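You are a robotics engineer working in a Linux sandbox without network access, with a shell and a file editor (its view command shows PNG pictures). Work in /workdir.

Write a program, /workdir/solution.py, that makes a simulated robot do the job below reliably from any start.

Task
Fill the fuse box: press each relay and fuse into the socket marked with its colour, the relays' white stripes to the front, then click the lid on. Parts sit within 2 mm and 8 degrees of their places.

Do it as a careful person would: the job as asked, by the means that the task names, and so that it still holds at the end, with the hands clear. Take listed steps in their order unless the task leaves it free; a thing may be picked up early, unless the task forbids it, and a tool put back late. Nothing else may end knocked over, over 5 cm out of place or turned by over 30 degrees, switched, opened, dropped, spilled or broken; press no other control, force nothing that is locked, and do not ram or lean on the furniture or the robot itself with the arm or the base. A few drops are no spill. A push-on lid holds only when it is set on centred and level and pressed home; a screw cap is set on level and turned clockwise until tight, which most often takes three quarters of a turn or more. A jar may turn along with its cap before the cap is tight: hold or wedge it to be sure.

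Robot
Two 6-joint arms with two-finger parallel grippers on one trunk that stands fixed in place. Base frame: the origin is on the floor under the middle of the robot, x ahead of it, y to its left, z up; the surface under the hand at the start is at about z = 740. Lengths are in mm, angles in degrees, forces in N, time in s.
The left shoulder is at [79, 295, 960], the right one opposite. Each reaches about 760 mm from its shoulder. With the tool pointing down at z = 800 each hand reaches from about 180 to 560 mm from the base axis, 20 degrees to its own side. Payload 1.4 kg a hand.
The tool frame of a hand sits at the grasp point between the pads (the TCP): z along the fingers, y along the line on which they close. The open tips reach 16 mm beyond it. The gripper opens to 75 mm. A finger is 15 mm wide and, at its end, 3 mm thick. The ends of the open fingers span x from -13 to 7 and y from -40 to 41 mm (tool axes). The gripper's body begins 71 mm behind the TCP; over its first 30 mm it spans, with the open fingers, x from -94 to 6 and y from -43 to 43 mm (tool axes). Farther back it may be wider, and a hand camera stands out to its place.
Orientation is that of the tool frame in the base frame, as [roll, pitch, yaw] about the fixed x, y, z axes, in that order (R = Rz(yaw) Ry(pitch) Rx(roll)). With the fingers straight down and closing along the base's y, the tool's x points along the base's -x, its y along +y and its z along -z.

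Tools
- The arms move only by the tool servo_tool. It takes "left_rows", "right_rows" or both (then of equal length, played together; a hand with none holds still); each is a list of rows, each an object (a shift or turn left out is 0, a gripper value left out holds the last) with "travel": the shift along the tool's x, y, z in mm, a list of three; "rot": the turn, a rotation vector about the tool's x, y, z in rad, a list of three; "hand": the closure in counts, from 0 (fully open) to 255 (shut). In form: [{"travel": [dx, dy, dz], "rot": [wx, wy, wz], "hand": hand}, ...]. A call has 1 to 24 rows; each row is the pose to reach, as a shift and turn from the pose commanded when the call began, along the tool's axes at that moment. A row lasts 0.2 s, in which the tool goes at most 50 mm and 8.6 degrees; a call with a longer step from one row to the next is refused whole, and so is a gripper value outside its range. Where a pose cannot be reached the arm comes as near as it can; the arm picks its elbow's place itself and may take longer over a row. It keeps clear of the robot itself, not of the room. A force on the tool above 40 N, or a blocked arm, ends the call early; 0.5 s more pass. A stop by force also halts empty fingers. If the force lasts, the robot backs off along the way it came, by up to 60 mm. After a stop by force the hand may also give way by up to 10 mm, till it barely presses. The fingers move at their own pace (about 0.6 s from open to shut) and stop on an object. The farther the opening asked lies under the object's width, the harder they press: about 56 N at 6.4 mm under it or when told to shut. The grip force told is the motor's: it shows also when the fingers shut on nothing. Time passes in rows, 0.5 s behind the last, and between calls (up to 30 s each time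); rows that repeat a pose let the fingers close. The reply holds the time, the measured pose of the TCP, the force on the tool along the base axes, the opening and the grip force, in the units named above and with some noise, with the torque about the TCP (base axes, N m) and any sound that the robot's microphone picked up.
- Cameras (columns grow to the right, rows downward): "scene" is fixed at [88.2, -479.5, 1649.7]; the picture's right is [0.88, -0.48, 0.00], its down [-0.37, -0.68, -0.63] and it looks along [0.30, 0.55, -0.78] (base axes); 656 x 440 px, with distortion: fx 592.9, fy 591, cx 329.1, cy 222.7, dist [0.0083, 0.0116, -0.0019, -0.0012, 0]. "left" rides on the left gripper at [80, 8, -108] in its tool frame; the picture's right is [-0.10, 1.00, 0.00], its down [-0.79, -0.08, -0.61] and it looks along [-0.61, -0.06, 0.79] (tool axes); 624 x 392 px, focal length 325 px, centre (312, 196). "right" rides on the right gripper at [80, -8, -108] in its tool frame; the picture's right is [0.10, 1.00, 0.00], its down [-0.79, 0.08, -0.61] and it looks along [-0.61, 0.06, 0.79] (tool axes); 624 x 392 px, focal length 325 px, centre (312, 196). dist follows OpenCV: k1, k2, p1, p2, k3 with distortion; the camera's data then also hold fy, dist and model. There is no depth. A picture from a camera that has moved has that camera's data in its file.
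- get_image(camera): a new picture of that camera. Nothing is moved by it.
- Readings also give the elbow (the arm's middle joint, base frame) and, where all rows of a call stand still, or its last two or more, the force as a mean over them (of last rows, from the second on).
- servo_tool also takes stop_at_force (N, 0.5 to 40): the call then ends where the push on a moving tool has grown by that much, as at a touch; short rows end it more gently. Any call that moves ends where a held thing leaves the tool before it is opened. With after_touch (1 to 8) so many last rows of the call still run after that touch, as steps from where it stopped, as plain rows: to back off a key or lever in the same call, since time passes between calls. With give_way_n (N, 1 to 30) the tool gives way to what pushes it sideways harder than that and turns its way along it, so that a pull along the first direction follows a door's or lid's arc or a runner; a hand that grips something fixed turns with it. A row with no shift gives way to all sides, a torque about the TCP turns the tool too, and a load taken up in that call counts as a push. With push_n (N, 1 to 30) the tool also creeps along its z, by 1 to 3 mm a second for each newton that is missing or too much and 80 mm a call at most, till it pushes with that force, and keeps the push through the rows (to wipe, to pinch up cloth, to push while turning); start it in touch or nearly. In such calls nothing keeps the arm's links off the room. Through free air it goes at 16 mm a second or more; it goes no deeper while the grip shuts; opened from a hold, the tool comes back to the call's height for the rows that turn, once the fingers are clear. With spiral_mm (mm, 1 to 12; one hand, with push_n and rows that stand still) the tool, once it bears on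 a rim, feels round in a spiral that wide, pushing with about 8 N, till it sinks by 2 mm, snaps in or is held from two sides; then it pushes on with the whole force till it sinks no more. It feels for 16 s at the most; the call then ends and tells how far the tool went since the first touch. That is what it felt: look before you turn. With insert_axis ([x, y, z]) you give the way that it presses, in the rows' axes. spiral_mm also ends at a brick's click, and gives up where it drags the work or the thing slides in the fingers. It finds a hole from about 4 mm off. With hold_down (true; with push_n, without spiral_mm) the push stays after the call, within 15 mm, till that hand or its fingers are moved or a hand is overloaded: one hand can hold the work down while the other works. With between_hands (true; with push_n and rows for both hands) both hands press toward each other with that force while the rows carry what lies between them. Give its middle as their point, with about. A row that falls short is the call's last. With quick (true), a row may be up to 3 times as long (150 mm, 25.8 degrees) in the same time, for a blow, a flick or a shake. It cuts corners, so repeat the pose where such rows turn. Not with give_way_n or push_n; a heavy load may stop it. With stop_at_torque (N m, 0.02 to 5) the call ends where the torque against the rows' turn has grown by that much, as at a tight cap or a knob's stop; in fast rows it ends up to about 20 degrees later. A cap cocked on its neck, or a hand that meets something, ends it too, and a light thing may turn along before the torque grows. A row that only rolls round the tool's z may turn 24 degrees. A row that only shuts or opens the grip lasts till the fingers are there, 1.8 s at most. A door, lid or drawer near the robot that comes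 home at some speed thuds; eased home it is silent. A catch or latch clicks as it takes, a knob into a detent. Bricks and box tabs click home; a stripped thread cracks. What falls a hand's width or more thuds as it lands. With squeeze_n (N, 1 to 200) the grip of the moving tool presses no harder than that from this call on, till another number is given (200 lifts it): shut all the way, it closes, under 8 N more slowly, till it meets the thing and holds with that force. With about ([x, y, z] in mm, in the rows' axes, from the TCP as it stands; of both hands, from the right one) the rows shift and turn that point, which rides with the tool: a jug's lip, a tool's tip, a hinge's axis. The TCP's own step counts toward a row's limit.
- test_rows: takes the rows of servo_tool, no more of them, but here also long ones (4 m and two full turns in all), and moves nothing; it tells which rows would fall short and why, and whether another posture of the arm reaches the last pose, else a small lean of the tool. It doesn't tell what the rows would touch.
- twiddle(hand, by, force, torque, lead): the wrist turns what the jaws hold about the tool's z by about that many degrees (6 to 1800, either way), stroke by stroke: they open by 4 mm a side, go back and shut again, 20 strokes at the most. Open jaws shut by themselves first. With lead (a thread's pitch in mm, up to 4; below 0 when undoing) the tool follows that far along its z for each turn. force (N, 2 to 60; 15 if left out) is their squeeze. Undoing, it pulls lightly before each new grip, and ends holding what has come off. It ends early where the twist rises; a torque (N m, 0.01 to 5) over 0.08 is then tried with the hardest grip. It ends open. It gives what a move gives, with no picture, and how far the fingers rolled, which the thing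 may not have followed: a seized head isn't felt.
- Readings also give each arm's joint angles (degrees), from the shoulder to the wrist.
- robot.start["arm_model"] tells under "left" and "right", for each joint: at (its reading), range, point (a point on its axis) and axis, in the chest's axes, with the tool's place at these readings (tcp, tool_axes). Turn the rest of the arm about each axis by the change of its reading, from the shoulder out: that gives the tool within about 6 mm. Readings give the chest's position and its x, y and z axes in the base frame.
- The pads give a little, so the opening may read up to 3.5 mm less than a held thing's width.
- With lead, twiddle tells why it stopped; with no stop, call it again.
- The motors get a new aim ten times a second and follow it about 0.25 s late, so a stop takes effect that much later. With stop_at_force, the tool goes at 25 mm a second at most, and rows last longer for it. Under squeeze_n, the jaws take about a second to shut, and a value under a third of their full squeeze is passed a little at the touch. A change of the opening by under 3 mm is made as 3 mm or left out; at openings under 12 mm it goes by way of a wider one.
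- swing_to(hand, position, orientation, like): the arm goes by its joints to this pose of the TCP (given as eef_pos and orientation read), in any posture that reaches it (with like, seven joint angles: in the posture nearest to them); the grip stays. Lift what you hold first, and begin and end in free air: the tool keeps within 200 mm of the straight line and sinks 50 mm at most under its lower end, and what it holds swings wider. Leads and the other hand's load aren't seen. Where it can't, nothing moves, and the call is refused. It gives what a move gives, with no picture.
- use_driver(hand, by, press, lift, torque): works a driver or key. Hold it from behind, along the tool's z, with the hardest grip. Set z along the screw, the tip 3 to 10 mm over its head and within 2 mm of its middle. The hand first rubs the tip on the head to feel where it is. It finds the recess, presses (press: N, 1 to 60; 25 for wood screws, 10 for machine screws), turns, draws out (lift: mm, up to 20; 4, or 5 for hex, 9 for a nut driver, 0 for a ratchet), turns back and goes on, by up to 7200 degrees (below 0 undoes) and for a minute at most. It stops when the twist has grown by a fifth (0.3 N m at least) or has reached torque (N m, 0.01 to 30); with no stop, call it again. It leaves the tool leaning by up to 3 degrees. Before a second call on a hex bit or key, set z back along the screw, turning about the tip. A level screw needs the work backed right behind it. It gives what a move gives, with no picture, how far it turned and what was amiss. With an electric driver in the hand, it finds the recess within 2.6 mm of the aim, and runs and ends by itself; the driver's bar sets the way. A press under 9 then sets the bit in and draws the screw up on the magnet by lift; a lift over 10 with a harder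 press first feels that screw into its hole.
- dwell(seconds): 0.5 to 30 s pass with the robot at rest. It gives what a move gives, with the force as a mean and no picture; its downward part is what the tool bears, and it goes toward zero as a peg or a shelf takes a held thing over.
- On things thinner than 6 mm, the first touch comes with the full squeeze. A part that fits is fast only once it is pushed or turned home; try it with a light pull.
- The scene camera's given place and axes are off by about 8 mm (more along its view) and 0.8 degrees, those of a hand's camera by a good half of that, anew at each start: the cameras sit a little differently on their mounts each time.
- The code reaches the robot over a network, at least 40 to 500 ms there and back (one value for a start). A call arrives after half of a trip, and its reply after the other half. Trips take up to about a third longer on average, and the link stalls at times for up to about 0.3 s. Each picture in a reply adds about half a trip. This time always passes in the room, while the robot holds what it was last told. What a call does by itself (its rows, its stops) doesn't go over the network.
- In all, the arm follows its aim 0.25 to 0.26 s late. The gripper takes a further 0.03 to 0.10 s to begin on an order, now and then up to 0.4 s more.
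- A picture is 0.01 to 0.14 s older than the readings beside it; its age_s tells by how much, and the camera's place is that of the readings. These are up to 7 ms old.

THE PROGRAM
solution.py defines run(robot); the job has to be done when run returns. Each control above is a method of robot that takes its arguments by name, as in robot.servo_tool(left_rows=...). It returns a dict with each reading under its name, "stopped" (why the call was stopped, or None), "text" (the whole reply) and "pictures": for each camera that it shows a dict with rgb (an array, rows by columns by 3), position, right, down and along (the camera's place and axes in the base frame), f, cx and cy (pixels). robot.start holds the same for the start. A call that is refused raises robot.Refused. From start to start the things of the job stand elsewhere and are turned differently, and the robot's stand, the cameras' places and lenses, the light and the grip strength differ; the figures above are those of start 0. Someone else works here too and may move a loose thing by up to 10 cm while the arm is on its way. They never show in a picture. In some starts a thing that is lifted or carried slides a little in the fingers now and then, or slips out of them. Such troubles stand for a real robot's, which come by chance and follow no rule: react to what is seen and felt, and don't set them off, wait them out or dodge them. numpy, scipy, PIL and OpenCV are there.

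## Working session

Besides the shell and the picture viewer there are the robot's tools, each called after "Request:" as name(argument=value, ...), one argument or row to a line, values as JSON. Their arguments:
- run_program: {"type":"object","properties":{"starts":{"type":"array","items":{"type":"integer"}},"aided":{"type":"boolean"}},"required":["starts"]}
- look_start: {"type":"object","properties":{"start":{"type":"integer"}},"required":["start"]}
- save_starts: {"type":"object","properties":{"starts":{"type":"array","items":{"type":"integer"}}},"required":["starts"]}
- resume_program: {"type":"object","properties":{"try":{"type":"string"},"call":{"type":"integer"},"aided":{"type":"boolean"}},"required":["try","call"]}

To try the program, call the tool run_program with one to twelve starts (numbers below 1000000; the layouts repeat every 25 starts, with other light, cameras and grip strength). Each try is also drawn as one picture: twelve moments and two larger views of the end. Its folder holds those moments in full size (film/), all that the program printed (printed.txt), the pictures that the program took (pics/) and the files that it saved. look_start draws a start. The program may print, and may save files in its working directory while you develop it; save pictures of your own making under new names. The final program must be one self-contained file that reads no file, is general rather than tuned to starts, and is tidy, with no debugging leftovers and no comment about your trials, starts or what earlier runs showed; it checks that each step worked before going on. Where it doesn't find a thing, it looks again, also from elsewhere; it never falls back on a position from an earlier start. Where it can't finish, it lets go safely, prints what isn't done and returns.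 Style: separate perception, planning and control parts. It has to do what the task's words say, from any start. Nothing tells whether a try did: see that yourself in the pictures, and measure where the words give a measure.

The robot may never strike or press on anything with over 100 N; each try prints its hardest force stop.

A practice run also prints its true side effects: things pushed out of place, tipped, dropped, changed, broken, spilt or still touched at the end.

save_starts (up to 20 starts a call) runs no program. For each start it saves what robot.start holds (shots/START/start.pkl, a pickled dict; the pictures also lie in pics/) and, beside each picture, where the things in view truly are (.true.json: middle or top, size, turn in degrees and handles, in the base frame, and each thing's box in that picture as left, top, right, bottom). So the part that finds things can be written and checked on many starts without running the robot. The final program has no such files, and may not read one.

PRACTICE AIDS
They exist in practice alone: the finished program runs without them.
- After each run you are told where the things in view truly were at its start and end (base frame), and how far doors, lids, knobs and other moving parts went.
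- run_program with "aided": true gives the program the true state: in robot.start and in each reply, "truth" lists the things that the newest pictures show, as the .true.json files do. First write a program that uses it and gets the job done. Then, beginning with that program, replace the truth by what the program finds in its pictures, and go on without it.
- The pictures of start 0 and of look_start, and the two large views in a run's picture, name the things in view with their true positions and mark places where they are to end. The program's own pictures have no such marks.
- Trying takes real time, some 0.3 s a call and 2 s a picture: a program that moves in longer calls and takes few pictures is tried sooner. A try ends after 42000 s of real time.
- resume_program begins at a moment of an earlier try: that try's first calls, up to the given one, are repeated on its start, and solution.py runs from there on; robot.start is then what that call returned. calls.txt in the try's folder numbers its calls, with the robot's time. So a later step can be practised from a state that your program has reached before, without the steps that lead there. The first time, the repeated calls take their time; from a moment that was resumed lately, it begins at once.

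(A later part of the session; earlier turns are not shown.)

Request:
run_program(
  starts=[135,136,137,138,139,140,141,142,143,144,145,146],
)

```text
start 135: the program ran to its end; ended at 1400 s after 769 calls; force stops 17, the hardest at 53 N; side effects: none; picture: runs/041_start135/film.png
truly, at the start (base frame, mm): grey relay middle [319.0, 270.0, 767.0], turned -61.0 degrees; black relay middle [348.0, 219.0, 767.0], turned -61.0 degrees; purple relay middle [356.0, 324.0, 767.0], turned -61.0 degrees; black relay middle [384.0, 273.0, 767.0], turned -61.0 degrees; grey relay middle [291.0, 321.0, 767.0], turned -61.0 degrees; orange fuse middle [369.0, -134.0, 765.0], turned -85.0 degrees; yellow fuse middle [311.0, -139.0, 765.0], turned -85.0 degrees; blue fuse middle [381.0, -272.0, 765.0], turned -85.0 degrees; green fuse middle [319.0, -231.0, 765.0], turned -85.0 degrees; red fuse middle [377.0, -226.0, 765.0], turned -85.0 degrees; yellow fuse middle [315.0, -185.0, 765.0], turned -85.0 degrees; orange fuse middle [373.0, -180.0, 765.0], turned -85.0 degrees; green fuse middle [323.0, -277.0, 765.0], turned -85.0 degrees; fuse box lid middle [630.0, 350.0, 773.0], turned -75.0 degrees; fuse holder middle [346.0, -205.0, 750.0], turned -85.0 degrees; relay holder middle [345.0, 284.0, 750.0], turned -61.0 degrees
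truly, at the end (base frame, mm): grey relay middle [552.0, 120.0, 783.0], turned -90.0 degrees; black relay middle [552.0, 70.0, 784.0], turned -90.0 degrees; purple relay middle [552.0, 20.0, 783.0], turned -91.0 degrees; black relay middle [552.0, -30.0, 784.0], turned -90.0 degrees; grey relay middle [552.0, -80.0, 783.0], turned -90.0 degrees; orange fuse middle [498.0, -56.0, 781.0], turned -90.0 degrees; yellow fuse middle [498.0, -26.0, 781.0], turned -90.0 degrees; blue fuse middle [498.0, 66.0, 781.0], turned -90.0 degrees; green fuse middle [498.0, -87.0, 781.0], turned -90.0 degrees; red fuse middle [498.0, 5.0, 781.0], turned -90.0 degrees; yellow fuse middle [498.0, 96.0, 781.0], turned -90.0 degrees; orange fuse middle [498.0, 127.0, 781.0], turned -90.0 degrees; green fuse middle [498.0, 35.0, 781.0], turned -90.0 degrees; fuse box lid middle [520.0, 20.0, 801.0], turned -90.0 degrees; relay holder middle [345.0, 284.0, 750.0], turned -61.0 degrees; fuse holder middle [346.0, -207.0, 750.0], turned -85.0 degrees
Setback: the grey relay doesn't go into relay place 5 of the fuse box.
Setback: the grey relay doesn't go into relay place 3 of the fuse box.
All relays and fuses are in and the lid is on.

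start 136: the program ran to its end; ended at 638 s after 363 calls; force stops 0; side effects: none; picture: runs/041_start136/film.png
truly, at the start (base frame, mm): grey relay middle [369.0, 274.0, 767.0], turned -83.0 degrees; black relay middle [376.0, 216.0, 767.0], turned -83.0 degrees; purple relay middle [423.0, 310.0, 767.0], turned -83.0 degrees; black relay middle [430.0, 252.0, 767.0], turned -83.0 degrees; grey relay middle [362.0, 332.0, 767.0], turned -83.0 degrees; orange fuse middle [510.0, -203.0, 765.0], turned -117.0 degrees; yellow fuse middle [459.0, -176.0, 765.0], turned -117.0 degrees; green fuse middle [417.0, -258.0, 765.0], turned -117.0 degrees; red fuse middle [469.0, -285.0, 765.0], turned -117.0 degrees; yellow fuse middle [438.0, -217.0, 765.0], turned -117.0 degrees; orange fuse middle [490.0, -244.0, 765.0], turned -117.0 degrees; green fuse middle [396.0, -299.0, 765.0], turned -117.0 degrees; fuse box lid middle [565.0, 335.0, 773.0], turned -85.0 degrees; relay holder middle [397.0, 278.0, 750.0], turned -83.0 degrees; fuse holder middle [453.0, -251.0, 750.0], turned -117.0 degrees; scrap tray middle [405.0, -770.0, 754.0], turned -90.0 degrees
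truly, at the end (base frame, mm): grey relay middle [552.0, -80.0, 784.0], turned -89.0 degrees; black relay middle [552.0, -30.0, 784.0], turned -90.0 degrees; purple relay middle [552.0, 20.0, 784.0], turned -91.0 degrees; black relay middle [552.0, 70.0, 784.0], turned -90.0 degrees; grey relay middle [552.0, 120.0, 784.0], turned -90.0 degrees; orange fuse middle [498.0, 127.0, 781.0], turned -90.0 degrees; yellow fuse middle [498.0, -26.0, 781.0], turned -90.0 degrees; blue fuse middle [498.0, 66.0, 781.0], turned -90.0 degrees; green fuse middle [498.0, 35.0, 781.0], turned -90.0 degrees; red fuse middle [498.0, 5.0, 781.0], turned -90.0 degrees; yellow fuse middle [498.0, 96.0, 781.0], turned -90.0 degrees; orange fuse middle [498.0, -56.0, 781.0], turned -90.0 degrees; green fuse middle [498.0, -87.0, 781.0], turned -90.0 degrees; fuse box lid middle [520.0, 20.0, 801.0], turned -90.0 degrees; relay holder middle [397.0, 278.0, 750.0], turned -83.0 degrees; fuse holder middle [453.0, -251.0, 750.0], turned -117.0 degrees
All relays and fuses are in and the lid is on.

start 137: the program ran to its end; ended at 662 s after 381 calls; force stops 0; side effects: none; picture: runs/041_start137/film.png
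truly, at the start (base frame, mm): grey relay middle [384.0, 282.0, 767.0], turned -65.0 degrees; black relay middle [408.0, 229.0, 767.0], turned -65.0 degrees; purple relay middle [424.0, 333.0, 767.0], turned -65.0 degrees; black relay middle [448.0, 280.0, 767.0], turned -65.0 degrees; grey relay middle [359.0, 334.0, 767.0], turned -65.0 degrees; orange fuse middle [399.0, -138.0, 765.0], turned -55.0 degrees; yellow fuse middle [352.0, -172.0, 765.0], turned -55.0 degrees; blue fuse middle [479.0, -251.0, 765.0], turned -55.0 degrees; green fuse middle [405.0, -247.0, 765.0], turned -55.0 degrees; red fuse middle [453.0, -213.0, 765.0], turned -55.0 degrees; yellow fuse middle [379.0, -210.0, 765.0], turned -55.0 degrees; orange fuse middle [426.0, -176.0, 765.0], turned -55.0 degrees; green fuse middle [432.0, -284.0, 765.0], turned -55.0 degrees; fuse box lid middle [611.0, 367.0, 773.0], turned -101.0 degrees; fuse holder middle [416.0, -211.0, 750.0], turned -55.0 degrees; relay holder middle [410.0, 294.0, 750.0], turned -65.0 degrees
truly, at the end (base frame, mm): grey relay middle [552.0, -80.0, 784.0], turned -90.0 degrees; black relay middle [552.0, -30.0, 784.0], turned -89.0 degrees; purple relay middle [552.0, 20.0, 784.0], turned -91.0 degrees; black relay middle [552.0, 70.0, 784.0], turned -91.0 degrees; grey relay middle [552.0, 120.0, 783.0], turned -91.0 degrees; orange fuse middle [498.0, 127.0, 781.0], turned -90.0 degrees; yellow fuse middle [498.0, 96.0, 781.0], turned -90.0 degrees; blue fuse middle [498.0, 66.0, 782.0], turned -90.0 degrees; green fuse middle [498.0, 35.0, 781.0], turned -90.0 degrees; red fuse middle [498.0, 5.0, 781.0], turned -90.0 degrees; yellow fuse middle [498.0, -26.0, 781.0], turned -90.0 degrees; orange fuse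 middle [498.0, -56.0, 781.0], turned -90.0 degrees; green fuse middle [498.0, -87.0, 781.0], turned -90.0 degrees; fuse box lid middle [520.0, 20.0, 801.0], turned -90.0 degrees; relay holder middle [410.0, 294.0, 750.0], turned -65.0 degrees; fuse holder middle [416.0, -212.0, 750.0], turned -55.0 degrees
All relays and fuses are in and the lid is on.

start 138: the program ran to its end; ended at 650 s after 390 calls; force stops 0; side effects: none; picture: runs/041_start138/film.png
truly, at the start (base frame, mm): grey relay middle [444.0, 302.0, 767.0], turned -97.0 degrees; black relay middle [436.0, 244.0, 767.0], turned -97.0 degrees; purple relay middle [505.0, 323.0, 767.0], turned -97.0 degrees; black relay middle [498.0, 266.0, 767.0], turned -97.0 degrees; grey relay middle [451.0, 360.0, 767.0], turned -97.0 degrees; orange fuse middle [396.0, -174.0, 765.0], turned -64.0 degrees; yellow fuse middle [344.0, -199.0, 765.0], turned -64.0 degrees; blue fuse middle [456.0, -299.0, 765.0], turned -64.0 degrees; green fuse middle [384.0, -282.0, 765.0], turned -64.0 degrees; red fuse middle [436.0, -257.0, 765.0], turned -64.0 degrees; yellow fuse middle [364.0, -241.0, 765.0], turned -64.0 degrees; orange fuse middle [416.0, -216.0, 765.0], turned -64.0 degrees; green fuse middle [403.0, -324.0, 765.0], turned -64.0 degrees; fuse box lid middle [627.0, 311.0, 773.0], turned -96.0 degrees; fuse holder middle [400.0, -249.0, 750.0], turned -64.0 degrees; relay holder middle [473.0, 298.0, 750.0], turned -97.0 degrees
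truly, at the end (base frame, mm): grey relay middle [552.0, 120.0, 783.0], turned -90.0 degrees; black relay middle [552.0, -30.0, 784.0], turned -90.0 degrees; purple relay middle [552.0, 20.0, 783.0], turned -90.0 degrees; black relay middle [552.0, 70.0, 783.0], turned -90.0 degrees; grey relay middle [552.0, -80.0, 784.0], turned -90.0 degrees; orange fuse middle [498.0, 127.0, 781.0], turned -90.0 degrees; yellow fuse middle [498.0, -26.0, 781.0], turned -90.0 degrees; blue fuse middle [498.0, 66.0, 781.0], turned -90.0 degrees; green fuse middle [498.0, 35.0, 781.0], turned -90.0 degrees; red fuse middle [498.0, 5.0, 781.0], turned -90.0 degrees; yellow fuse middle [498.0, 96.0, 781.0], turned -90.0 degrees; orange fuse middle [498.0, -56.0, 781.0], turned -90.0 degrees; green fuse middle [498.0, -87.0, 781.0], turned -90.0 degrees; fuse box lid middle [520.0, 20.0, 801.0], turned -90.0 degrees; relay holder middle [473.0, 298.0, 750.0], turned -97.0 degrees; fuse holder middle [400.0, -248.0, 750.0], turned -64.0 degrees
All relays and fuses are in and the lid is on.

start 139: the program ran to its end; ended at 790 s after 320 calls; force stops 0; side effects: none; picture: runs/041_start139/film.png
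truly, at the start (base frame, mm): grey relay middle [436.0, 167.0, 767.0], turned -70.0 degrees; black relay middle [456.0, 113.0, 767.0], turned -70.0 degrees; purple relay middle [481.0, 214.0, 767.0], turned -70.0 degrees; black relay middle [501.0, 160.0, 767.0], turned -70.0 degrees; grey relay middle [416.0, 222.0, 767.0], turned -70.0 degrees; orange fuse middle [570.0, -321.0, 765.0], turned -112.0 degrees; yellow fuse middle [517.0, -299.0, 765.0], turned -112.0 degrees; blue fuse middle [519.0, -449.0, 765.0], turned -112.0 degrees; green fuse middle [482.0, -385.0, 765.0], turned -112.0 degrees; red fuse middle [536.0, -406.0, 765.0], turned -112.0 degrees; yellow fuse middle [499.0, -342.0, 765.0], turned -112.0 degrees; orange fuse middle [553.0, -364.0, 765.0], turned -112.0 degrees; green fuse middle [465.0, -427.0, 765.0], turned -112.0 degrees; fuse box lid middle [620.0, 220.0, 773.0], turned -90.0 degrees; relay holder middle [463.0, 177.0, 750.0], turned -70.0 degrees; fuse holder middle [518.0, -374.0, 750.0], turned -112.0 degrees
truly, at the end (base frame, mm): grey relay middle [552.0, -180.0, 784.0], turned -89.0 degrees; black relay middle [552.0, -130.0, 783.0], turned -89.0 degrees; purple relay middle [553.0, -80.0, 784.0], turned -90.0 degrees; black relay middle [552.0, -30.0, 785.0], turned -91.0 degrees; grey relay middle [552.0, 20.0, 784.0], turned -91.0 degrees; orange fuse middle [498.0, 27.0, 781.0], turned -90.0 degrees; yellow fuse middle [498.0, -4.0, 781.0], turned -90.0 degrees; blue fuse middle [498.0, -34.0, 781.0], turned -90.0 degrees; green fuse middle [498.0, -65.0, 781.0], turned -90.0 degrees; red fuse middle [498.0, -95.0, 781.0], turned -90.0 degrees; yellow fuse middle [498.0, -126.0, 781.0], turned -90.0 degrees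; orange fuse middle [498.0, -156.0, 781.0], turned -90.0 degrees; green fuse middle [498.0, -187.0, 781.0], turned -90.0 degrees; fuse box lid middle [520.0, -80.0, 801.0], turned -90.0 degrees; fuse holder middle [518.0, -374.0, 750.0], turned -112.0 degrees; relay holder middle [463.0, 177.0, 750.0], turned -70.0 degrees
All relays and fuses are in and the lid is on.

start 140: the program ran to its end; ended at 682 s after 336 calls; force stops 0; side effects: none; picture: runs/041_start140/film.png
truly, at the start (base frame, mm): grey relay middle [426.0, 272.0, 767.0], turned -95.0 degrees; black relay middle [420.0, 214.0, 767.0], turned -95.0 degrees; purple relay middle [486.0, 295.0, 767.0], turned -95.0 degrees; black relay middle [481.0, 237.0, 767.0], turned -95.0 degrees; grey relay middle [431.0, 330.0, 767.0], turned -95.0 degrees; orange fuse middle [508.0, -192.0, 765.0], turned -99.0 degrees; yellow fuse middle [450.0, -183.0, 765.0], turned -99.0 degrees; blue fuse middle [486.0, -329.0, 765.0], turned -99.0 degrees; green fuse middle [436.0, -274.0, 765.0], turned -99.0 degrees; red fuse middle [493.0, -283.0, 765.0], turned -99.0 degrees; yellow fuse middle [443.0, -229.0, 765.0], turned -99.0 degrees; orange fuse middle [500.0, -238.0, 765.0], turned -99.0 degrees; green fuse middle [429.0, -320.0, 765.0], turned -99.0 degrees; fuse box lid middle [610.0, 303.0, 773.0], turned -93.0 degrees; relay holder middle [454.0, 269.0, 750.0], turned -95.0 degrees; fuse holder middle [468.0, -256.0, 750.0], turned -99.0 degrees
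truly, at the end (base frame, mm): grey relay middle [552.0, 120.0, 784.0], turned -91.0 degrees; black relay middle [552.0, 70.0, 784.0], turned -91.0 degrees; purple relay middle [552.0, 20.0, 783.0], turned -91.0 degrees; black relay middle [552.0, -30.0, 784.0], turned -91.0 degrees; grey relay middle [552.0, -80.0, 784.0], turned -90.0 degrees; orange fuse middle [498.0, 127.0, 781.0], turned -90.0 degrees; yellow fuse middle [498.0, 96.0, 781.0], turned -90.0 degrees; blue fuse middle [498.0, 66.0, 782.0], turned -90.0 degrees; green fuse middle [498.0, 35.0, 781.0], turned -90.0 degrees; red fuse middle [498.0, 5.0, 781.0], turned -90.0 degrees; yellow fuse middle [498.0, -26.0, 781.0], turned -90.0 degrees; orange fuse middle [498.0, -56.0, 781.0], turned -90.0 degrees; green fuse middle [498.0, -87.0, 781.0], turned -90.0 degrees; fuse box lid middle [520.0, 20.0, 801.0], turned -90.0 degrees; relay holder middle [454.0, 269.0, 750.0], turned -95.0 degrees; fuse holder middle [468.0, -255.0, 750.0], turned -99.0 degrees
All relays and fuses are in and the lid is on.

start 141: the program ran to its end; ended at 573 s after 345 calls; force stops 0; side effects: none; picture: runs/041_start141/film.png
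truly, at the start (base frame, mm): grey relay middle [388.0, 271.0, 767.0], turned -112.0 degrees; black relay middle [366.0, 217.0, 767.0], turned -112.0 degrees; purple relay middle [452.0, 276.0, 767.0], turned -112.0 degrees; black relay middle [431.0, 222.0, 767.0], turned -112.0 degrees; grey relay middle [410.0, 325.0, 767.0], turned -112.0 degrees; orange fuse middle [602.0, -167.0, 765.0], turned -72.0 degrees; yellow fuse middle [546.0, -185.0, 765.0], turned -72.0 degrees; blue fuse middle [643.0, -299.0, 765.0], turned -72.0 degrees; green fuse middle [574.0, -273.0, 765.0], turned -72.0 degrees; red fuse middle [629.0, -255.0, 765.0], turned -72.0 degrees; yellow fuse middle [560.0, -229.0, 765.0], turned -72.0 degrees; orange fuse middle [615.0, -211.0, 765.0], turned -72.0 degrees; green fuse middle [588.0, -316.0, 765.0], turned -72.0 degrees; fuse box lid middle [617.0, 359.0, 773.0], turned 71.0 degrees; relay holder middle [415.0, 260.0, 750.0], turned -112.0 degrees; scrap tray middle [405.0, -770.0, 754.0], turned -90.0 degrees
truly, at the end (base frame, mm): grey relay middle [552.0, 120.0, 784.0], turned -90.0 degrees; black relay middle [552.0, -30.0, 784.0], turned -91.0 degrees; purple relay middle [552.0, 20.0, 783.0], turned -91.0 degrees; black relay middle [552.0, 70.0, 783.0], turned -90.0 degrees; grey relay middle [552.0, -80.0, 784.0], turned -90.0 degrees; orange fuse middle [498.0, 127.0, 781.0], turned -90.0 degrees; yellow fuse middle [498.0, 96.0, 781.0], turned -90.0 degrees; blue fuse middle [498.0, 66.0, 781.0], turned -90.0 degrees; green fuse middle [498.0, 35.0, 781.0], turned -90.0 degrees; red fuse middle [498.0, 5.0, 781.0], turned -90.0 degrees; yellow fuse middle [498.0, -26.0, 781.0], turned -90.0 degrees; orange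 fuse middle [498.0, -56.0, 781.0], turned -90.0 degrees; green fuse middle [498.0, -87.0, 781.0], turned -90.0 degrees; fuse box lid middle [520.0, 20.0, 801.0], turned 90.0 degrees; relay holder middle [415.0, 260.0, 750.0], turned -112.0 degrees; fuse holder middle [595.0, -242.0, 750.0], turned -72.0 degrees
All relays and fuses are in and the lid is on.

start 142: the program ran to its end; ended at 733 s after 367 calls; force stops 0; side effects: none; picture: runs/041_start142/film.png
truly, at the start (base frame, mm): grey relay middle [381.0, 293.0, 767.0], turned -97.0 degrees; black relay middle [374.0, 235.0, 767.0], turned -97.0 degrees; purple relay middle [442.0, 315.0, 767.0], turned -97.0 degrees; black relay middle [435.0, 257.0, 767.0], turned -97.0 degrees; grey relay middle [388.0, 350.0, 767.0], turned -97.0 degrees; orange fuse middle [572.0, -192.0, 765.0], turned -68.0 degrees; yellow fuse middle [518.0, -213.0, 765.0], turned -68.0 degrees; blue fuse middle [623.0, -320.0, 765.0], turned -68.0 degrees; green fuse middle [552.0, -299.0, 765.0], turned -68.0 degrees; red fuse middle [606.0, -277.0, 765.0], turned -68.0 degrees; yellow fuse middle [535.0, -256.0, 765.0], turned -68.0 degrees; orange fuse middle [589.0, -234.0, 765.0], turned -68.0 degrees; green fuse middle [569.0, -341.0, 765.0], turned -68.0 degrees; fuse box lid middle [596.0, 305.0, 773.0], turned -89.0 degrees; relay holder middle [410.0, 289.0, 750.0], turned -97.0 degrees; scrap tray middle [405.0, -770.0, 754.0], turned -90.0 degrees
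truly, at the end (base frame, mm): grey relay middle [552.0, 120.0, 784.0], turned -91.0 degrees; black relay middle [552.0, -30.0, 784.0], turned -91.0 degrees; purple relay middle [552.0, 20.0, 783.0], turned -91.0 degrees; black relay middle [552.0, 70.0, 783.0], turned -91.0 degrees; grey relay middle [552.0, -80.0, 784.0], turned -90.0 degrees; orange fuse middle [498.0, 127.0, 781.0], turned -90.0 degrees; yellow fuse middle [498.0, -26.0, 781.0], turned -90.0 degrees; blue fuse middle [498.0, 66.0, 781.0], turned -90.0 degrees; green fuse middle [498.0, 35.0, 781.0], turned -90.0 degrees; red fuse middle [498.0, 5.0, 781.0], turned -90.0 degrees; yellow fuse middle [498.0, 96.0, 781.0], turned -90.0 degrees; orange fuse middle [498.0, -56.0, 781.0], turned -90.0 degrees; green fuse middle [498.0, -87.0, 781.0], turned -90.0 degrees; fuse box lid middle [520.0, 20.0, 801.0], turned -90.0 degrees; relay holder middle [410.0, 289.0, 750.0], turned -97.0 degrees; fuse holder middle [571.0, -267.0, 750.0], turned -68.0 degrees
All relays and fuses are in and the lid is on.

start 143: the program ran to its end; ended at 649 s after 349 calls; force stops 0; side effects: none; picture: runs/041_start143/film.png
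truly, at the start (base frame, mm): grey relay middle [383.0, 254.0, 767.0], turned -54.0 degrees; black relay middle [417.0, 207.0, 767.0], turned -54.0 degrees; purple relay middle [413.0, 311.0, 767.0], turned -54.0 degrees; black relay middle [447.0, 265.0, 767.0], turned -54.0 degrees; grey relay middle [349.0, 301.0, 767.0], turned -54.0 degrees; orange fuse middle [548.0, -263.0, 765.0], turned -127.0 degrees; yellow fuse middle [502.0, -228.0, 765.0], turned -127.0 degrees; blue fuse middle [464.0, -373.0, 765.0], turned -127.0 degrees; green fuse middle [446.0, -301.0, 765.0], turned -127.0 degrees; red fuse middle [492.0, -336.0, 765.0], turned -127.0 degrees; yellow fuse middle [474.0, -265.0, 765.0], turned -127.0 degrees; orange fuse middle [520.0, -300.0, 765.0], turned -127.0 degrees; green fuse middle [418.0, -338.0, 765.0], turned -127.0 degrees; fuse box lid middle [605.0, 350.0, 773.0], turned -90.0 degrees; relay holder middle [407.0, 271.0, 750.0], turned -54.0 degrees; fuse holder middle [483.0, -301.0, 750.0], turned -127.0 degrees
truly, at the end (base frame, mm): grey relay middle [552.0, -80.0, 783.0], turned -90.0 degrees; black relay middle [552.0, -30.0, 784.0], turned -90.0 degrees; purple relay middle [552.0, 20.0, 784.0], turned -90.0 degrees; black relay middle [552.0, 70.0, 784.0], turned -90.0 degrees; grey relay middle [551.0, 119.0, 784.0], turned -90.0 degrees; orange fuse middle [498.0, 127.0, 781.0], turned -90.0 degrees; yellow fuse middle [498.0, 96.0, 781.0], turned -90.0 degrees; blue fuse middle [498.0, 66.0, 781.0], turned -90.0 degrees; green fuse middle [498.0, 35.0, 781.0], turned -90.0 degrees; red fuse middle [498.0, 5.0, 781.0], turned -90.0 degrees; yellow fuse middle [498.0, -26.0, 781.0], turned -90.0 degrees; orange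 fuse middle [498.0, -56.0, 781.0], turned -90.0 degrees; green fuse middle [498.0, -87.0, 781.0], turned -90.0 degrees; fuse box lid middle [520.0, 20.0, 801.0], turned -90.0 degrees; relay holder middle [407.0, 271.0, 750.0], turned -54.0 degrees; fuse holder middle [483.0, -300.0, 750.0], turned -127.0 degrees
Setback: the left hand was stopped on its way.
All relays and fuses are in and the lid is on.

start 144: the program ran to its end; ended at 760 s after 358 calls; force stops 0; side effects: none; picture: runs/041_start144/film.png
truly, at the start (base frame, mm): grey relay middle [418.0, 339.0, 767.0], turned -94.0 degrees; black relay middle [414.0, 281.0, 767.0], turned -94.0 degrees; purple relay middle [478.0, 364.0, 767.0], turned -94.0 degrees; black relay middle [474.0, 307.0, 767.0], turned -94.0 degrees; grey relay middle [422.0, 397.0, 767.0], turned -94.0 degrees; orange fuse middle [394.0, -66.0, 765.0], turned -73.0 degrees; yellow fuse middle [339.0, -83.0, 765.0], turned -73.0 degrees; blue fuse middle [435.0, -198.0, 765.0], turned -73.0 degrees; green fuse middle [366.0, -171.0, 765.0], turned -73.0 degrees; red fuse middle [421.0, -154.0, 765.0], turned -73.0 degrees; yellow fuse middle [352.0, -127.0, 765.0], turned -73.0 degrees; orange fuse middle [408.0, -110.0, 765.0], turned -73.0 degrees; green fuse middle [379.0, -215.0, 765.0], turned -73.0 degrees; fuse box lid middle [610.0, 396.0, 773.0], turned -80.0 degrees; fuse holder middle [387.0, -140.0, 750.0], turned -73.0 degrees; relay holder middle [447.0, 337.0, 750.0], turned -94.0 degrees
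truly, at the end (base frame, mm): grey relay middle [552.0, 170.0, 783.0], turned -89.0 degrees; black relay middle [552.0, 20.0, 784.0], turned -90.0 degrees; purple relay middle [552.0, 70.0, 783.0], turned -90.0 degrees; black relay middle [552.0, 120.0, 784.0], turned -90.0 degrees; grey relay middle [552.0, -30.0, 784.0], turned -90.0 degrees; orange fuse middle [498.0, -6.0, 781.0], turned -90.0 degrees; yellow fuse middle [498.0, 146.0, 781.0], turned -90.0 degrees; blue fuse middle [498.0, 116.0, 781.0], turned -90.0 degrees; green fuse middle [498.0, 85.0, 781.0], turned -90.0 degrees; red fuse middle [498.0, 55.0, 781.0], turned -90.0 degrees; yellow fuse middle [498.0, 24.0, 781.0], turned -90.0 degrees; orange fuse middle [498.0, 177.0, 781.0], turned -90.0 degrees; green fuse middle [498.0, -37.0, 781.0], turned -90.0 degrees; fuse box lid middle [520.0, 70.0, 801.0], turned -90.0 degrees; relay holder middle [447.0, 337.0, 750.0], turned -94.0 degrees; fuse holder middle [387.0, -142.0, 750.0], turned -73.0 degrees
Setback: the fuse holder has moved.
All relays and fuses are in and the lid is on.

start 145: the program ran to its end; ended at 983 s after 435 calls; force stops 1, the hardest at 40 N; side effects: none; picture: runs/041_start145/film.png
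truly, at the start (base frame, mm): grey relay middle [423.0, 257.0, 767.0], turned -62.0 degrees; black relay middle [450.0, 205.0, 767.0], turned -62.0 degrees; purple relay middle [461.0, 309.0, 767.0], turned -62.0 degrees; black relay middle [487.0, 258.0, 767.0], turned -62.0 degrees; grey relay middle [396.0, 308.0, 767.0], turned -62.0 degrees; orange fuse middle [607.0, -234.0, 765.0], turned -92.0 degrees; yellow fuse middle [483.0, -224.0, 744.0], turned 29.0 degrees; blue fuse middle [603.0, -372.0, 765.0], turned -92.0 degrees; green fuse middle [546.0, -325.0, 765.0], turned -92.0 degrees; red fuse middle [604.0, -326.0, 765.0], turned -92.0 degrees; yellow fuse middle [548.0, -279.0, 765.0], turned -92.0 degrees; orange fuse middle [606.0, -280.0, 765.0], turned -92.0 degrees; green fuse middle [545.0, -370.0, 765.0], turned -92.0 degrees; fuse box lid middle [627.0, 308.0, 773.0], turned -91.0 degrees; relay holder middle [448.0, 270.0, 750.0], turned -62.0 degrees; scrap tray middle [405.0, -770.0, 754.0], turned -90.0 degrees
truly, at the end (base frame, mm): grey relay middle [552.0, 120.0, 783.0], turned -90.0 degrees; black relay middle [552.0, -30.0, 784.0], turned -89.0 degrees; purple relay middle [552.0, 20.0, 784.0], turned -90.0 degrees; black relay middle [552.0, 70.0, 783.0], turned -90.0 degrees; grey relay middle [552.0, -80.0, 784.0], turned -89.0 degrees; orange fuse middle [498.0, 127.0, 781.0], turned -90.0 degrees; yellow fuse middle [498.0, 96.0, 781.0], turned -90.0 degrees; blue fuse middle [498.0, 66.0, 781.0], turned -90.0 degrees; green fuse middle [498.0, 35.0, 781.0], turned -90.0 degrees; red fuse middle [498.0, 5.0, 781.0], turned -90.0 degrees; yellow fuse middle [498.0, -26.0, 781.0], turned -90.0 degrees; orange fuse middle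 [498.0, -56.0, 781.0], turned -90.0 degrees; green fuse middle [498.0, -87.0, 781.0], turned -90.0 degrees; fuse box lid middle [520.0, 20.0, 801.0], turned -90.0 degrees; relay holder middle [448.0, 270.0, 750.0], turned -62.0 degrees; fuse holder middle [576.0, -302.0, 750.0], turned -91.0 degrees
Setback: the yellow fuse isn't where it was.
All relays and fuses are in and the lid is on.

start 146: the program ran to its end; ended at 708 s after 389 calls; force stops 1, the hardest at 40 N; side effects: none; picture: runs/041_start146/film.png
truly, at the start (base frame, mm): grey relay middle [412.0, 208.0, 767.0], turned -73.0 degrees; black relay middle [429.0, 153.0, 767.0], turned -73.0 degrees; purple relay middle [458.0, 253.0, 767.0], turned -73.0 degrees; black relay middle [476.0, 198.0, 767.0], turned -73.0 degrees; grey relay middle [394.0, 264.0, 767.0], turned -73.0 degrees; orange fuse middle [391.0, -237.0, 765.0], turned -55.0 degrees; yellow fuse middle [343.0, -270.0, 765.0], turned -55.0 degrees; blue fuse middle [470.0, -350.0, 765.0], turned -55.0 degrees; green fuse middle [396.0, -345.0, 765.0], turned -55.0 degrees; red fuse middle [444.0, -312.0, 765.0], turned -55.0 degrees; yellow fuse middle [370.0, -308.0, 765.0], turned -55.0 degrees; orange fuse middle [417.0, -274.0, 765.0], turned -55.0 degrees; green fuse middle [422.0, -383.0, 765.0], turned -55.0 degrees; fuse box lid middle [620.0, 287.0, 773.0], turned -91.0 degrees; fuse holder middle [407.0, -310.0, 750.0], turned -55.0 degrees; relay holder middle [439.0, 217.0, 750.0], turned -73.0 degrees
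truly, at the end (base frame, mm): grey relay middle [552.0, 70.0, 783.0], turned -90.0 degrees; black relay middle [552.0, -80.0, 784.0], turned -90.0 degrees; purple relay middle [552.0, -30.0, 784.0], turned -90.0 degrees; black relay middle [552.0, 20.0, 784.0], turned -90.0 degrees; grey relay middle [552.0, -130.0, 784.0], turned -90.0 degrees; orange fuse middle [498.0, -106.0, 781.0], turned -90.0 degrees; yellow fuse middle [498.0, 46.0, 781.0], turned -90.0 degrees; blue fuse middle [498.0, 16.0, 781.0], turned -90.0 degrees; green fuse middle [498.0, -15.0, 781.0], turned -90.0 degrees; red fuse middle [498.0, -45.0, 781.0], turned -90.0 degrees; yellow fuse middle [498.0, -76.0, 781.0], turned -90.0 degrees; orange fuse middle [498.0, 77.0, 781.0], turned -90.0 degrees; green fuse middle [498.0, -137.0, 781.0], turned -90.0 degrees; fuse box lid middle [520.0, -30.0, 801.0], turned -90.0 degrees; fuse holder middle [407.0, -310.0, 750.0], turned -55.0 degrees; relay holder middle [439.0, 217.0, 750.0], turned -73.0 degrees
All relays and fuses are in and the lid is on.
```

```bash
cd /workdir; md5sum solution.py; ls runs/041_start135 runs/041_start135/film; head -5 runs/041_start135/calls.txt | cut -c1-250; for s in 135 143 145 146; do echo == $s; grep -n -i "stop\|force\|block" runs/041_start$s/calls.txt | cut -c1-220 | head -24; done; cat dev/pics.py
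```

```text
8e76a44668fd7965265687b24873f5dd  solution.py
runs/041_start135:
calls.txt
film
film.png
pics
printed.txt
solution.py

runs/041_start135/film:
00_0s.png
01_53s.png
02_96s.png
03_150s.png
04_212s.png
05_342s.png
06_471s.png
07_695s.png
08_817s.png
09_1005s.png
10_1176s.png
11_1400s.png
1 3.0 s servo_tool
2 5.2 s servo_tool
3 5.3 s get_image
4 10.4 s servo_tool
5 14.5 s servo_tool
== 135
== 143
== 145
== 146
"""montage of a clean run's pictures by call number: pics.py RUN COLS n,n [scale]"""
import sys,cv2,numpy as np,glob
run,cols=sys.argv[1],int(sys.argv[2]); ims=[]; sc=float(sys.argv[4]) if len(sys.argv)>4 else 1
calls=[int(l.split()[0]) for l in open(f'/workdir/runs/{run}/calls.txt') if 'get_image' in l]
files=sorted(glob.glob(f'/workdir/runs/{run}/pics/*.png'),key=lambda f:int(f.split('/')[-1].split('_')[0]))[3:]
for n in map(int,sys.argv[3].split(',')):
    i=max(i for i,c in enumerate(calls) if c<=n)
    im=cv2.resize(cv2.imread(files[i]),None,fx=sc,fy=sc,interpolation=cv2.INTER_AREA); cv2.putText(im,f'{calls[i]} '+files[i].split('/')[-1],(4,16),0,.5,(0,255,255),2); ims.append(im)
while len(ims)%cols: ims.append(0*ims[0])
cv2.imwrite('/workdir/view/a.png',np.vstack([np.hstack(ims[i:i+cols]) for i in range(0,len(ims),cols)]))
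```

View /workdir/runs/041_start135/film.png

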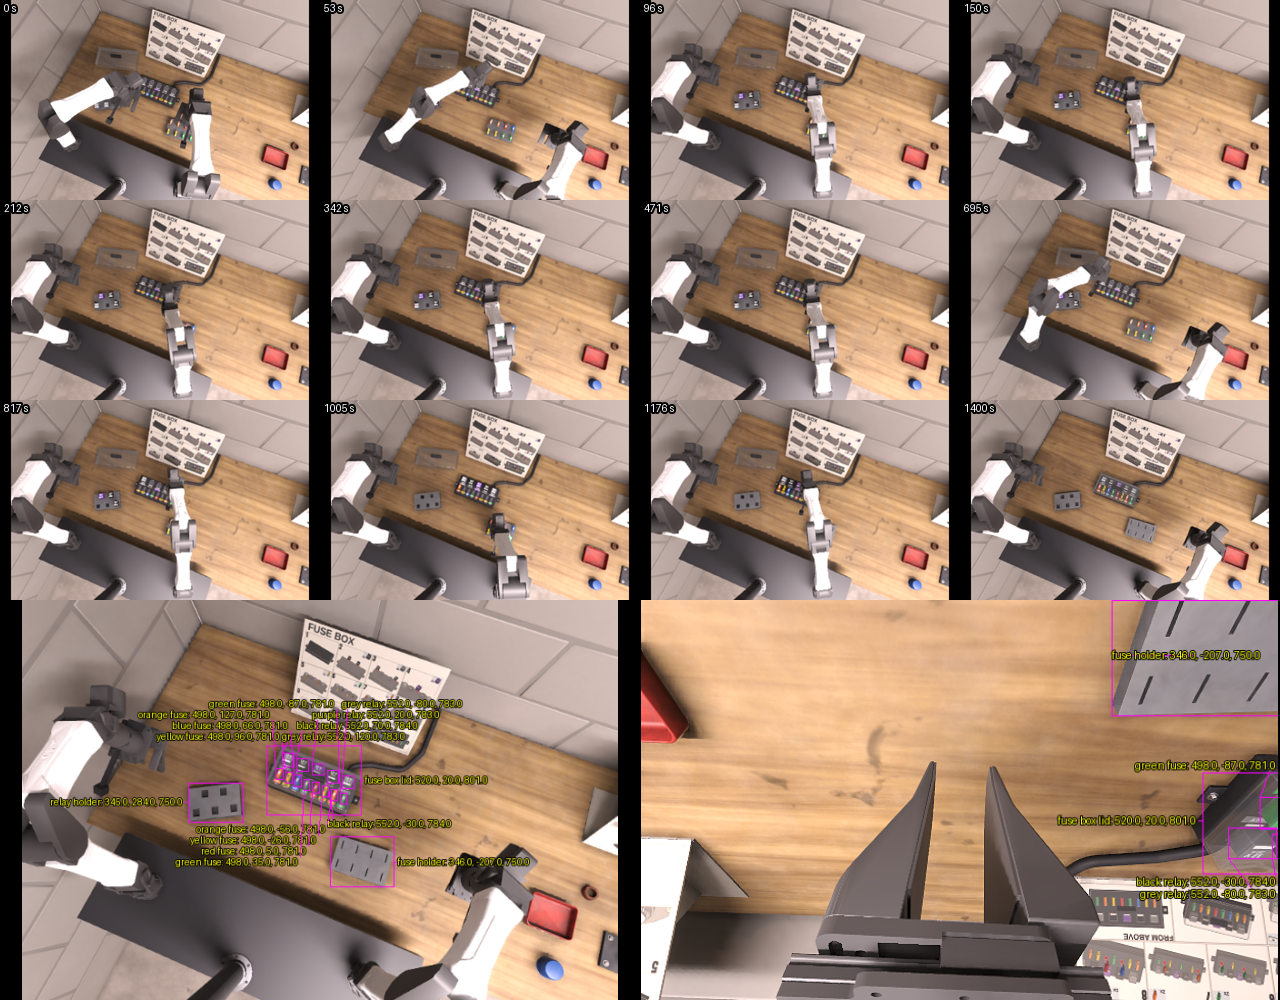

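```bash
cd /workdir && awk '$4=="get_image" && $2>60 && $2<680 {printf "%s(%d) ", $1, $2}' runs/041_start135/calls.txt; echo; L=$(awk '$4=="get_image" && $2>60 && $2<680 {print $1}' runs/041_start135/calls.txt | awk 'NR<=12 || NR%9==0' | head -20 | paste -sd,); echo $L; python dev/pics.py 041_start135 4 $L 0.7
```

```text
31(60) 34(64) 37(73) 39(75) 44(82) 46(85) 48(90) 57(102) 59(104) 68(119) 70(120) 81(137) 83(139) 93(154) 95(159) 102(170) 105(179) 113(190) 116(200) 124(212) 126(217) 129(221) 132(231) 135(236) 138(245) 141(249) 144(258) 147(263) 149(265) 151(270) 154(275) 156(280) 159(284) 162(294) 165(297) 167(299) 169(302) 174(310) 176(313) 178(318) 186(330) 188(335) 196(346) 199(356) 207(368) 210(377) 213(382) 215(387) 218(391) 221(400) 224(404) 227(414) 230(418) 232(423) 235(427) 238(436) 246(448) 249(458) 258(471) 261(480) 269(492) 271(494) 273(499) 276(504) 278(509) 281(512) 284(522) 287(526) 290(536) 293(540) 295(545) 298(549) 301(559) 304(563) 307(572) 310(576) 312(581) 315(586) 318(595) 321(600) 324(609) 327(613) 330(623) 338(642) 340(646) 342(649) 344(659) 346(661) 351(670) 353(673) 355(678) 
31,34,37,39,44,46,48,57,59,68,70,81,113,144,167,207,232,273,298,324
```

View /workdir/view/a.png

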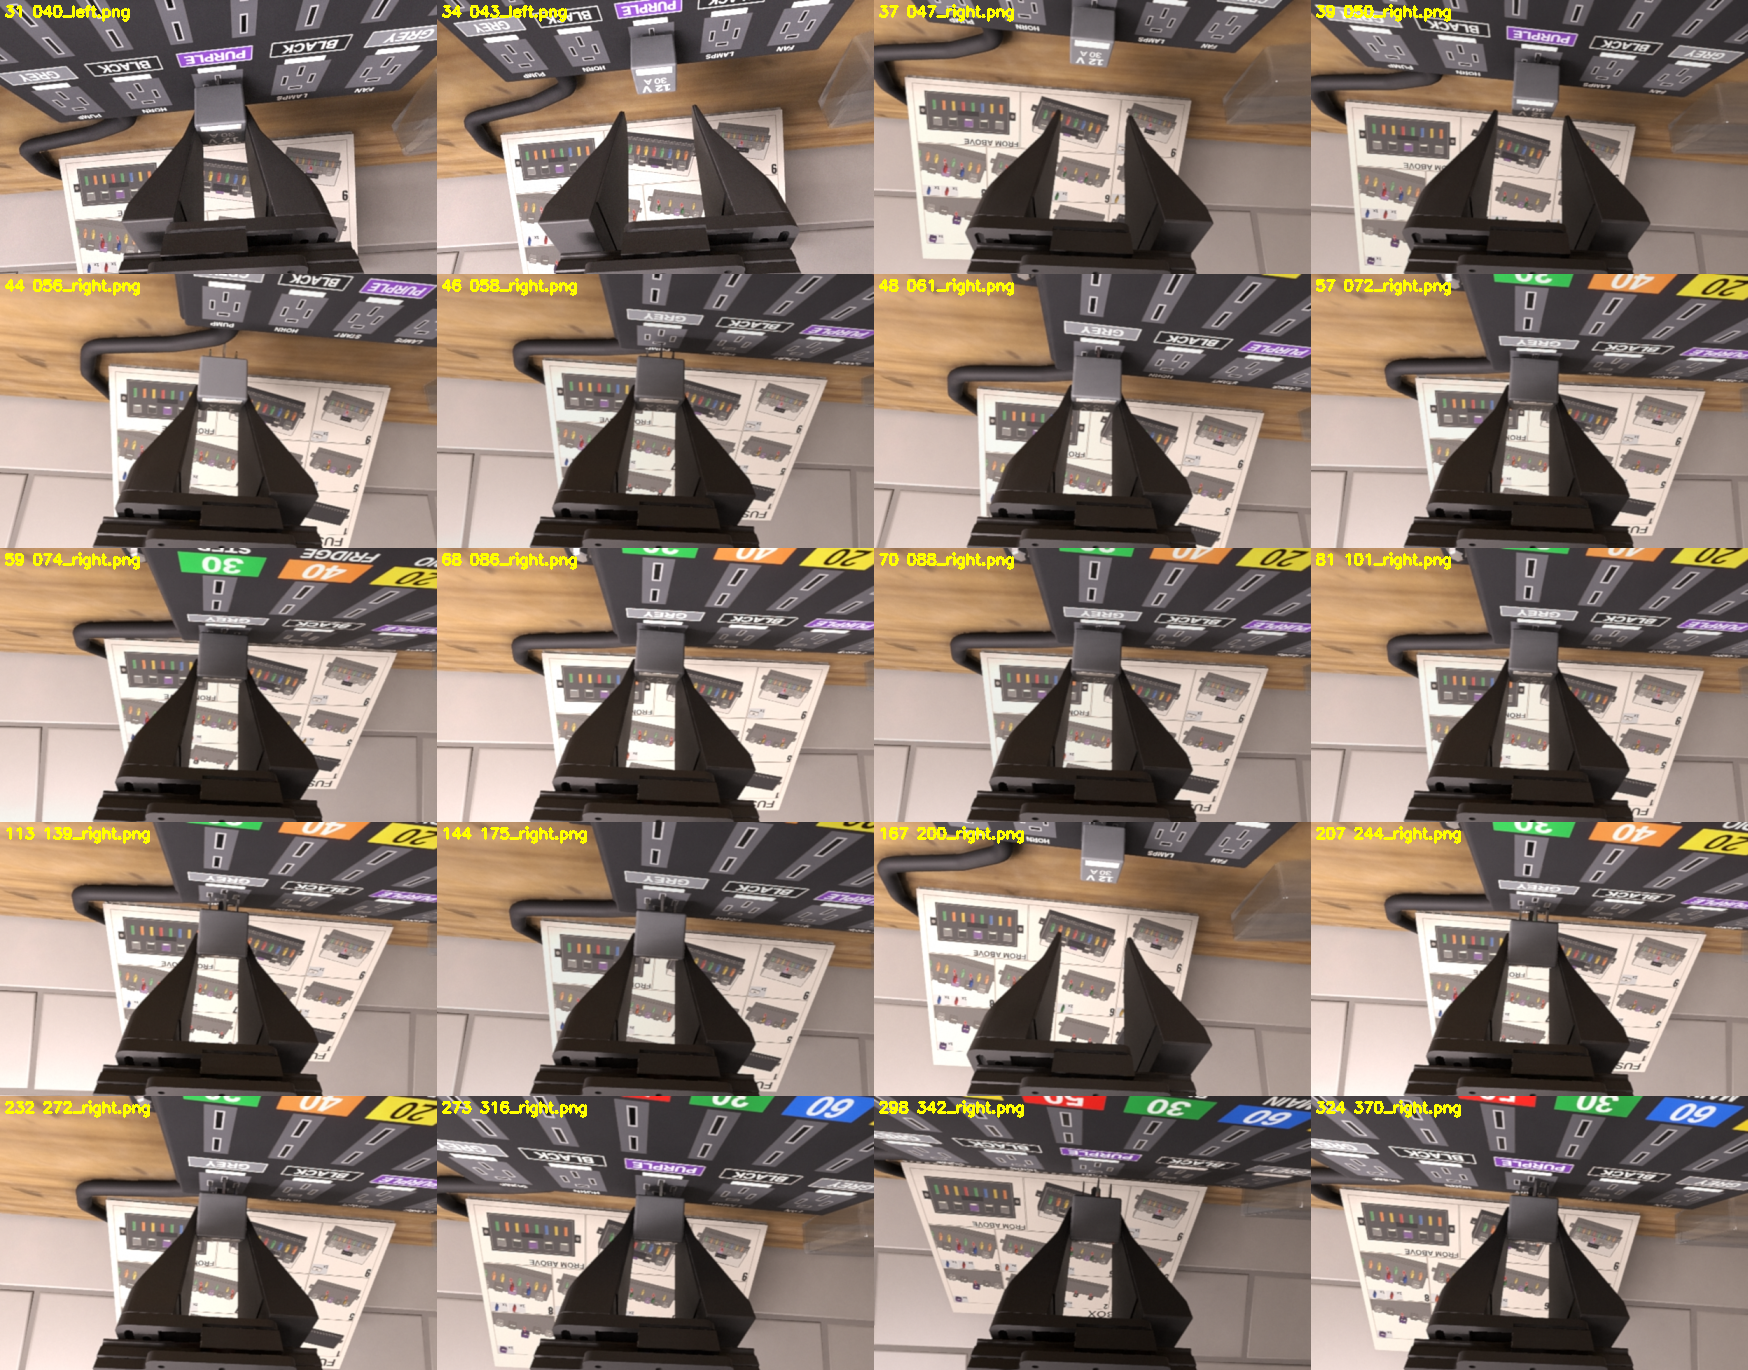

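```bash
cd /workdir && cat dev/rp.py; cat dev/dbg.py; ls runs/041_start135/pics | sed -n '1,8p'; cat runs/041_start135/pics/056_right.json; sed -n 36,60p runs/041_start135/calls.txt
```

```text
"""replay(run,last,patch): run a logged try's own build against its log; patch(G,L,rb) may hook things"""
import sys,pickle,os,cv2,numpy as np
def replay(run,last,patch,src=None):
    src=open(src or f'/workdir/runs/{run}/solution.py').read()
    L=pickle.load(open(f'/workdir/runs/{run}/log.pkl','rb')); os.makedirs('/tmp/rp'+run,exist_ok=True); os.chdir('/tmp/rp'+run)
    S=pickle.load(open(f'/workdir/shots/{run.split("start")[1]}/start.pkl','rb'))
    class Done(BaseException): pass
    class R:
        start=S; Refused=type('Refused',(Exception,),{}); i=0
        def __getattr__(s,name):
            def call(**kw):
                e=L[s.i]; s.i+=1
                if e['n']>last: raise Done
                assert e['name']==name,(e['n'],name); r=e['r']
                if name=='get_image': r=dict(r,pictures={c:{**p,'rgb':cv2.imdecode(p['rgb'],1)} for c,p in r['pictures'].items()})
                return r
            return call
    G={'__name__':'sol'}; exec(src,G); rb=R()
    exec(open('/workdir/dev/lib.py').read().split('def overlay')[1].split('def readpose')[0].join(['def overlay','']),G)
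    patch(G,L,rb)
    try: G['run'](rb)
    except Done: pass
    return G


# ---- dev instrumentation
import pickle, time, traceback
np.set_printoptions(suppress=True,precision=2,linewidth=200)
LOG=[]; RB=[None]
class Rec:
    def __init__(s,robot): s.r=robot; s.start=robot.start; s.Refused=robot.Refused; s.last=robot.start; s.truth=robot.start.get('truth'); s.n=0
    def __getattr__(s,name):
        def call(**kw):
            r=getattr(s.r,name)(**kw); s.n+=1
            q=r
            if name=='get_image':
                q=dict(r); q['pictures']={c:{**p,'rgb':cv2.imencode('.png',p['rgb'])[1]} for c,p in r['pictures'].items()}
            LOG.append(dict(name=name,kw=kw,r=q,last=s.last,n=s.n))
            if name=='get_image': s.truth=r.get('truth')
            elif name!='test_rows':
                s.last=r
                x=[l for l in r['text'].split('\n') if not l.startswith(('left_','right_','chest','time_s','left joints','right joints','stops so'))]
                if x: say('REPLY',x)
            return r
        return call
def P6(T): return np.r_[T[:3,3],turn_vector(T)]
TRACE=open('trace.txt','w')
_print=print
def say(*a): _print(f'[{RB[0].n} {RB[0].last["time_s"]:.0f}s]',*a,flush=True,file=TRACE)
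def print(*a): _print(*a); say('PRINT',*a)
def hook(owner,name,after=None,before=None):
    isdict=isinstance(owner,dict); old=owner[name] if isdict else getattr(owner,name)
    def new(*a,**k):
        if before: before(*a,**k)
        r=old(*a,**k)
        if after: after(r,*a,**k)
        return r
    if isdict: owner[name]=new
    else: setattr(owner,name,new)
def mark(**k):
    if LOG: LOG[-1].setdefault('marks',[]).append(k)
def _sight(f,t,arm,view,**k):
    say('  see',t.name,arm.side,*((P6(t.latest),'sup %.2f'%f.support,f.count,'sag',arm.sag[:2]) if f else ('NONE',)))
    mark(what='sight',name=t.name,seen=f and f.seen,mount=arm.mount,camera=arm.camera,gap=arm.gap,seats=[(s.holds,s.rise) for s in t.seats])
hook(Thing,'sight',_sight)
def _track(f,l,arm,view):
    say('  held',P6(inverse(l.first)@l.grip),'sup %.2f'%f.support,f.count)
    mark(what='track',first=l.first,grip=l.grip,mount=arm.mount,colour=l.pieces[0].colour,width=l.width)
hook(Load,'track',_track)
hook(Arm,'calibrate',lambda r,a,v: say('  mount',a.side,P6(inverse(a.told_mount)@inverse(a.mount_fits[-1].seen))[:3],'%.2f'%a.mount_fits[-1].support))
hook(Worker,'find',lambda r,w,t,*a,**k: say('FOUND',t.name,[s.label or s.holds for s in t.seats]))
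hook(Worker,'carry',before=lambda w,c: say('CARRY',c.arm.side,c.source.holds,'from',c.source.thing.name,c.source.place,'to',c.socket,'lean',c.lean,'room %.0f'%c.room))
hook(Worker,'held_in',lambda r,w,a,t: say('  inbox',None if r is None else P6(r),'F',a.force,'lead',(a.aim-a.read)[:3,3]))
hook(Worker,'take',lambda r,w,a,t,lo,g,*x,**k: say('  took',None if r is None else P6(g@r),'gap',a.gap))
hook(Worker,'press',lambda r,w,a,h: say('  pressed',r,[(e['n'],e['r'][a.side+'_ft_force'][2]) for e in LOG[-8:] if e['name']=='servo_tool']))
hook(Worker,'check_seat',lambda r,w,a,s: say('  seat',s,'(%s)'%s.label,s.holds,'rise %.1f'%s.rise,s.fast))
hook(Worker,'try_entry',lambda r,w,a,s,e,o,l: say('ENTRY',s.kind.name,a.side,'swept' if e is SWEPT else 'aimed',o,l,None if r is None else P6(r)))
hook(Worker,'feel_pins',lambda r,w,a,s: say('FELT',P6(inverse(a.load.first)@a.load.grip)))
hook(Worker,'read_again',before=lambda w,k: say('READ AGAIN',k.name))
def _true(name): return [(t['centre'],t['yaw'],t['tilt']) for t in RB[0].truth or [] if t['name']==name and (t['tilt']>20 or not 763<t['centre'][2]<790)]
hook(Worker,'search',lambda r,w,k,c: say('STRAY',c,k.name,w.stray and (P6(w.stray.latest),'pins',-(w.stray.latest@w.stray.local)[:3,2]),_true(c+' '+k.name)))
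hook(Scan,'note_seat',lambda r,sc,k,c: r and say('IN SEAT',[(str(s),round(s.rise,1)) for t in sc.things for s in t.seats if s.holds==c and not s.done]))
hook(Scan,'identify',lambda r,sc,k,c,sp: say('  identify',sp,r and P6(r.latest)))
def _desc(t):
    f=np.cross(t[:3,1],Z); return 'yaw %.0f lean %.0f'%(np.degrees(np.arctan2(f[1],f[0])),np.degrees(np.arcsin(t[:3,2]@unit(f))))
def _regrasp(m,R,misses):
    say('REGRASP',m and (m[0].side,m[2],_desc(R.start@m[1]),'leeway %.1f'%R.obstacles.leeway(R.start@m[1],m[2]+12,R.floor),'->',str(m[3]) if isinstance(m[3],Seat) else (m[3][:3,3],-m[3][:3,2],_desc(m[3]@m[1])),'%.1f'%R.worth(R.here)))
hook(Regrasp,'first_move',_regrasp)
hook(Worker,'lift_lid',before=lambda w,c: say('LID',c.arm.side,'lean',c.lean,'room %.0f'%c.room,'to',P6(c.end),[t['centre']+[t['yaw']] for t in RB[0].truth or [] if 'lid' in t['name']]))
hook(Worker,'drag',before=lambda w,st,a,t,sh: say('DRAG',a.side,_desc(st.latest@t),sh))
_run=run
def run(robot):
    RB[0]=Rec(robot); t0=time.process_time()
    try: _run(RB[0])
    except Exception: say('CRASH',traceback.format_exc()); _print('CRASH')
    finally:
        say('END cpu %.0f'%(time.process_time()-t0),'pictures',sum(e['name']=='get_image' for e in LOG))
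        pickle.dump(LOG,open('log.pkl','wb'))
000_left.json
000_left.png
000_right.json
000_right.png
000_scene.json
000_scene.png
004_left.json
004_left.png
{"position": [427.3, -85.2, 889.1], "right": [-0.1045, 0.9923, -0.0664], "down": [0.2316, 0.0892, 0.9687], "along": [0.9672, 0.0859, -0.2391], "f": 325.2, "cx": 312.0, "cy": 196.0, "age_s": 0.049}36 73.3 s servo_tool
37 73.4 s get_image
38 75.3 s servo_tool
39 75.4 s get_image
40 77.7 s servo_tool
41 79.0 s servo_tool
42 80.6 s servo_tool
43 82.6 s servo_tool
44 82.7 s get_image
45 85.3 s servo_tool
46 85.4 s get_image
47 90.3 s servo_tool
48 90.4 s get_image
49 92.7 s servo_tool
50 94.1 s servo_tool
51 95.6 s servo_tool
52 97.0 s servo_tool
53 98.1 s servo_tool
54 99.4 s servo_tool
55 101.2 s servo_tool
56 102.6 s servo_tool
57 102.7 s get_image
58 104.6 s servo_tool
59 104.7 s get_image
60 107.0 s servo_tool
```

Request:
save_starts(
  starts=[135],
)

```text
shots/135: start.pkl, pics/000_scene.true.json, pics/000_right.true.json, pics/000_left.true.json
```

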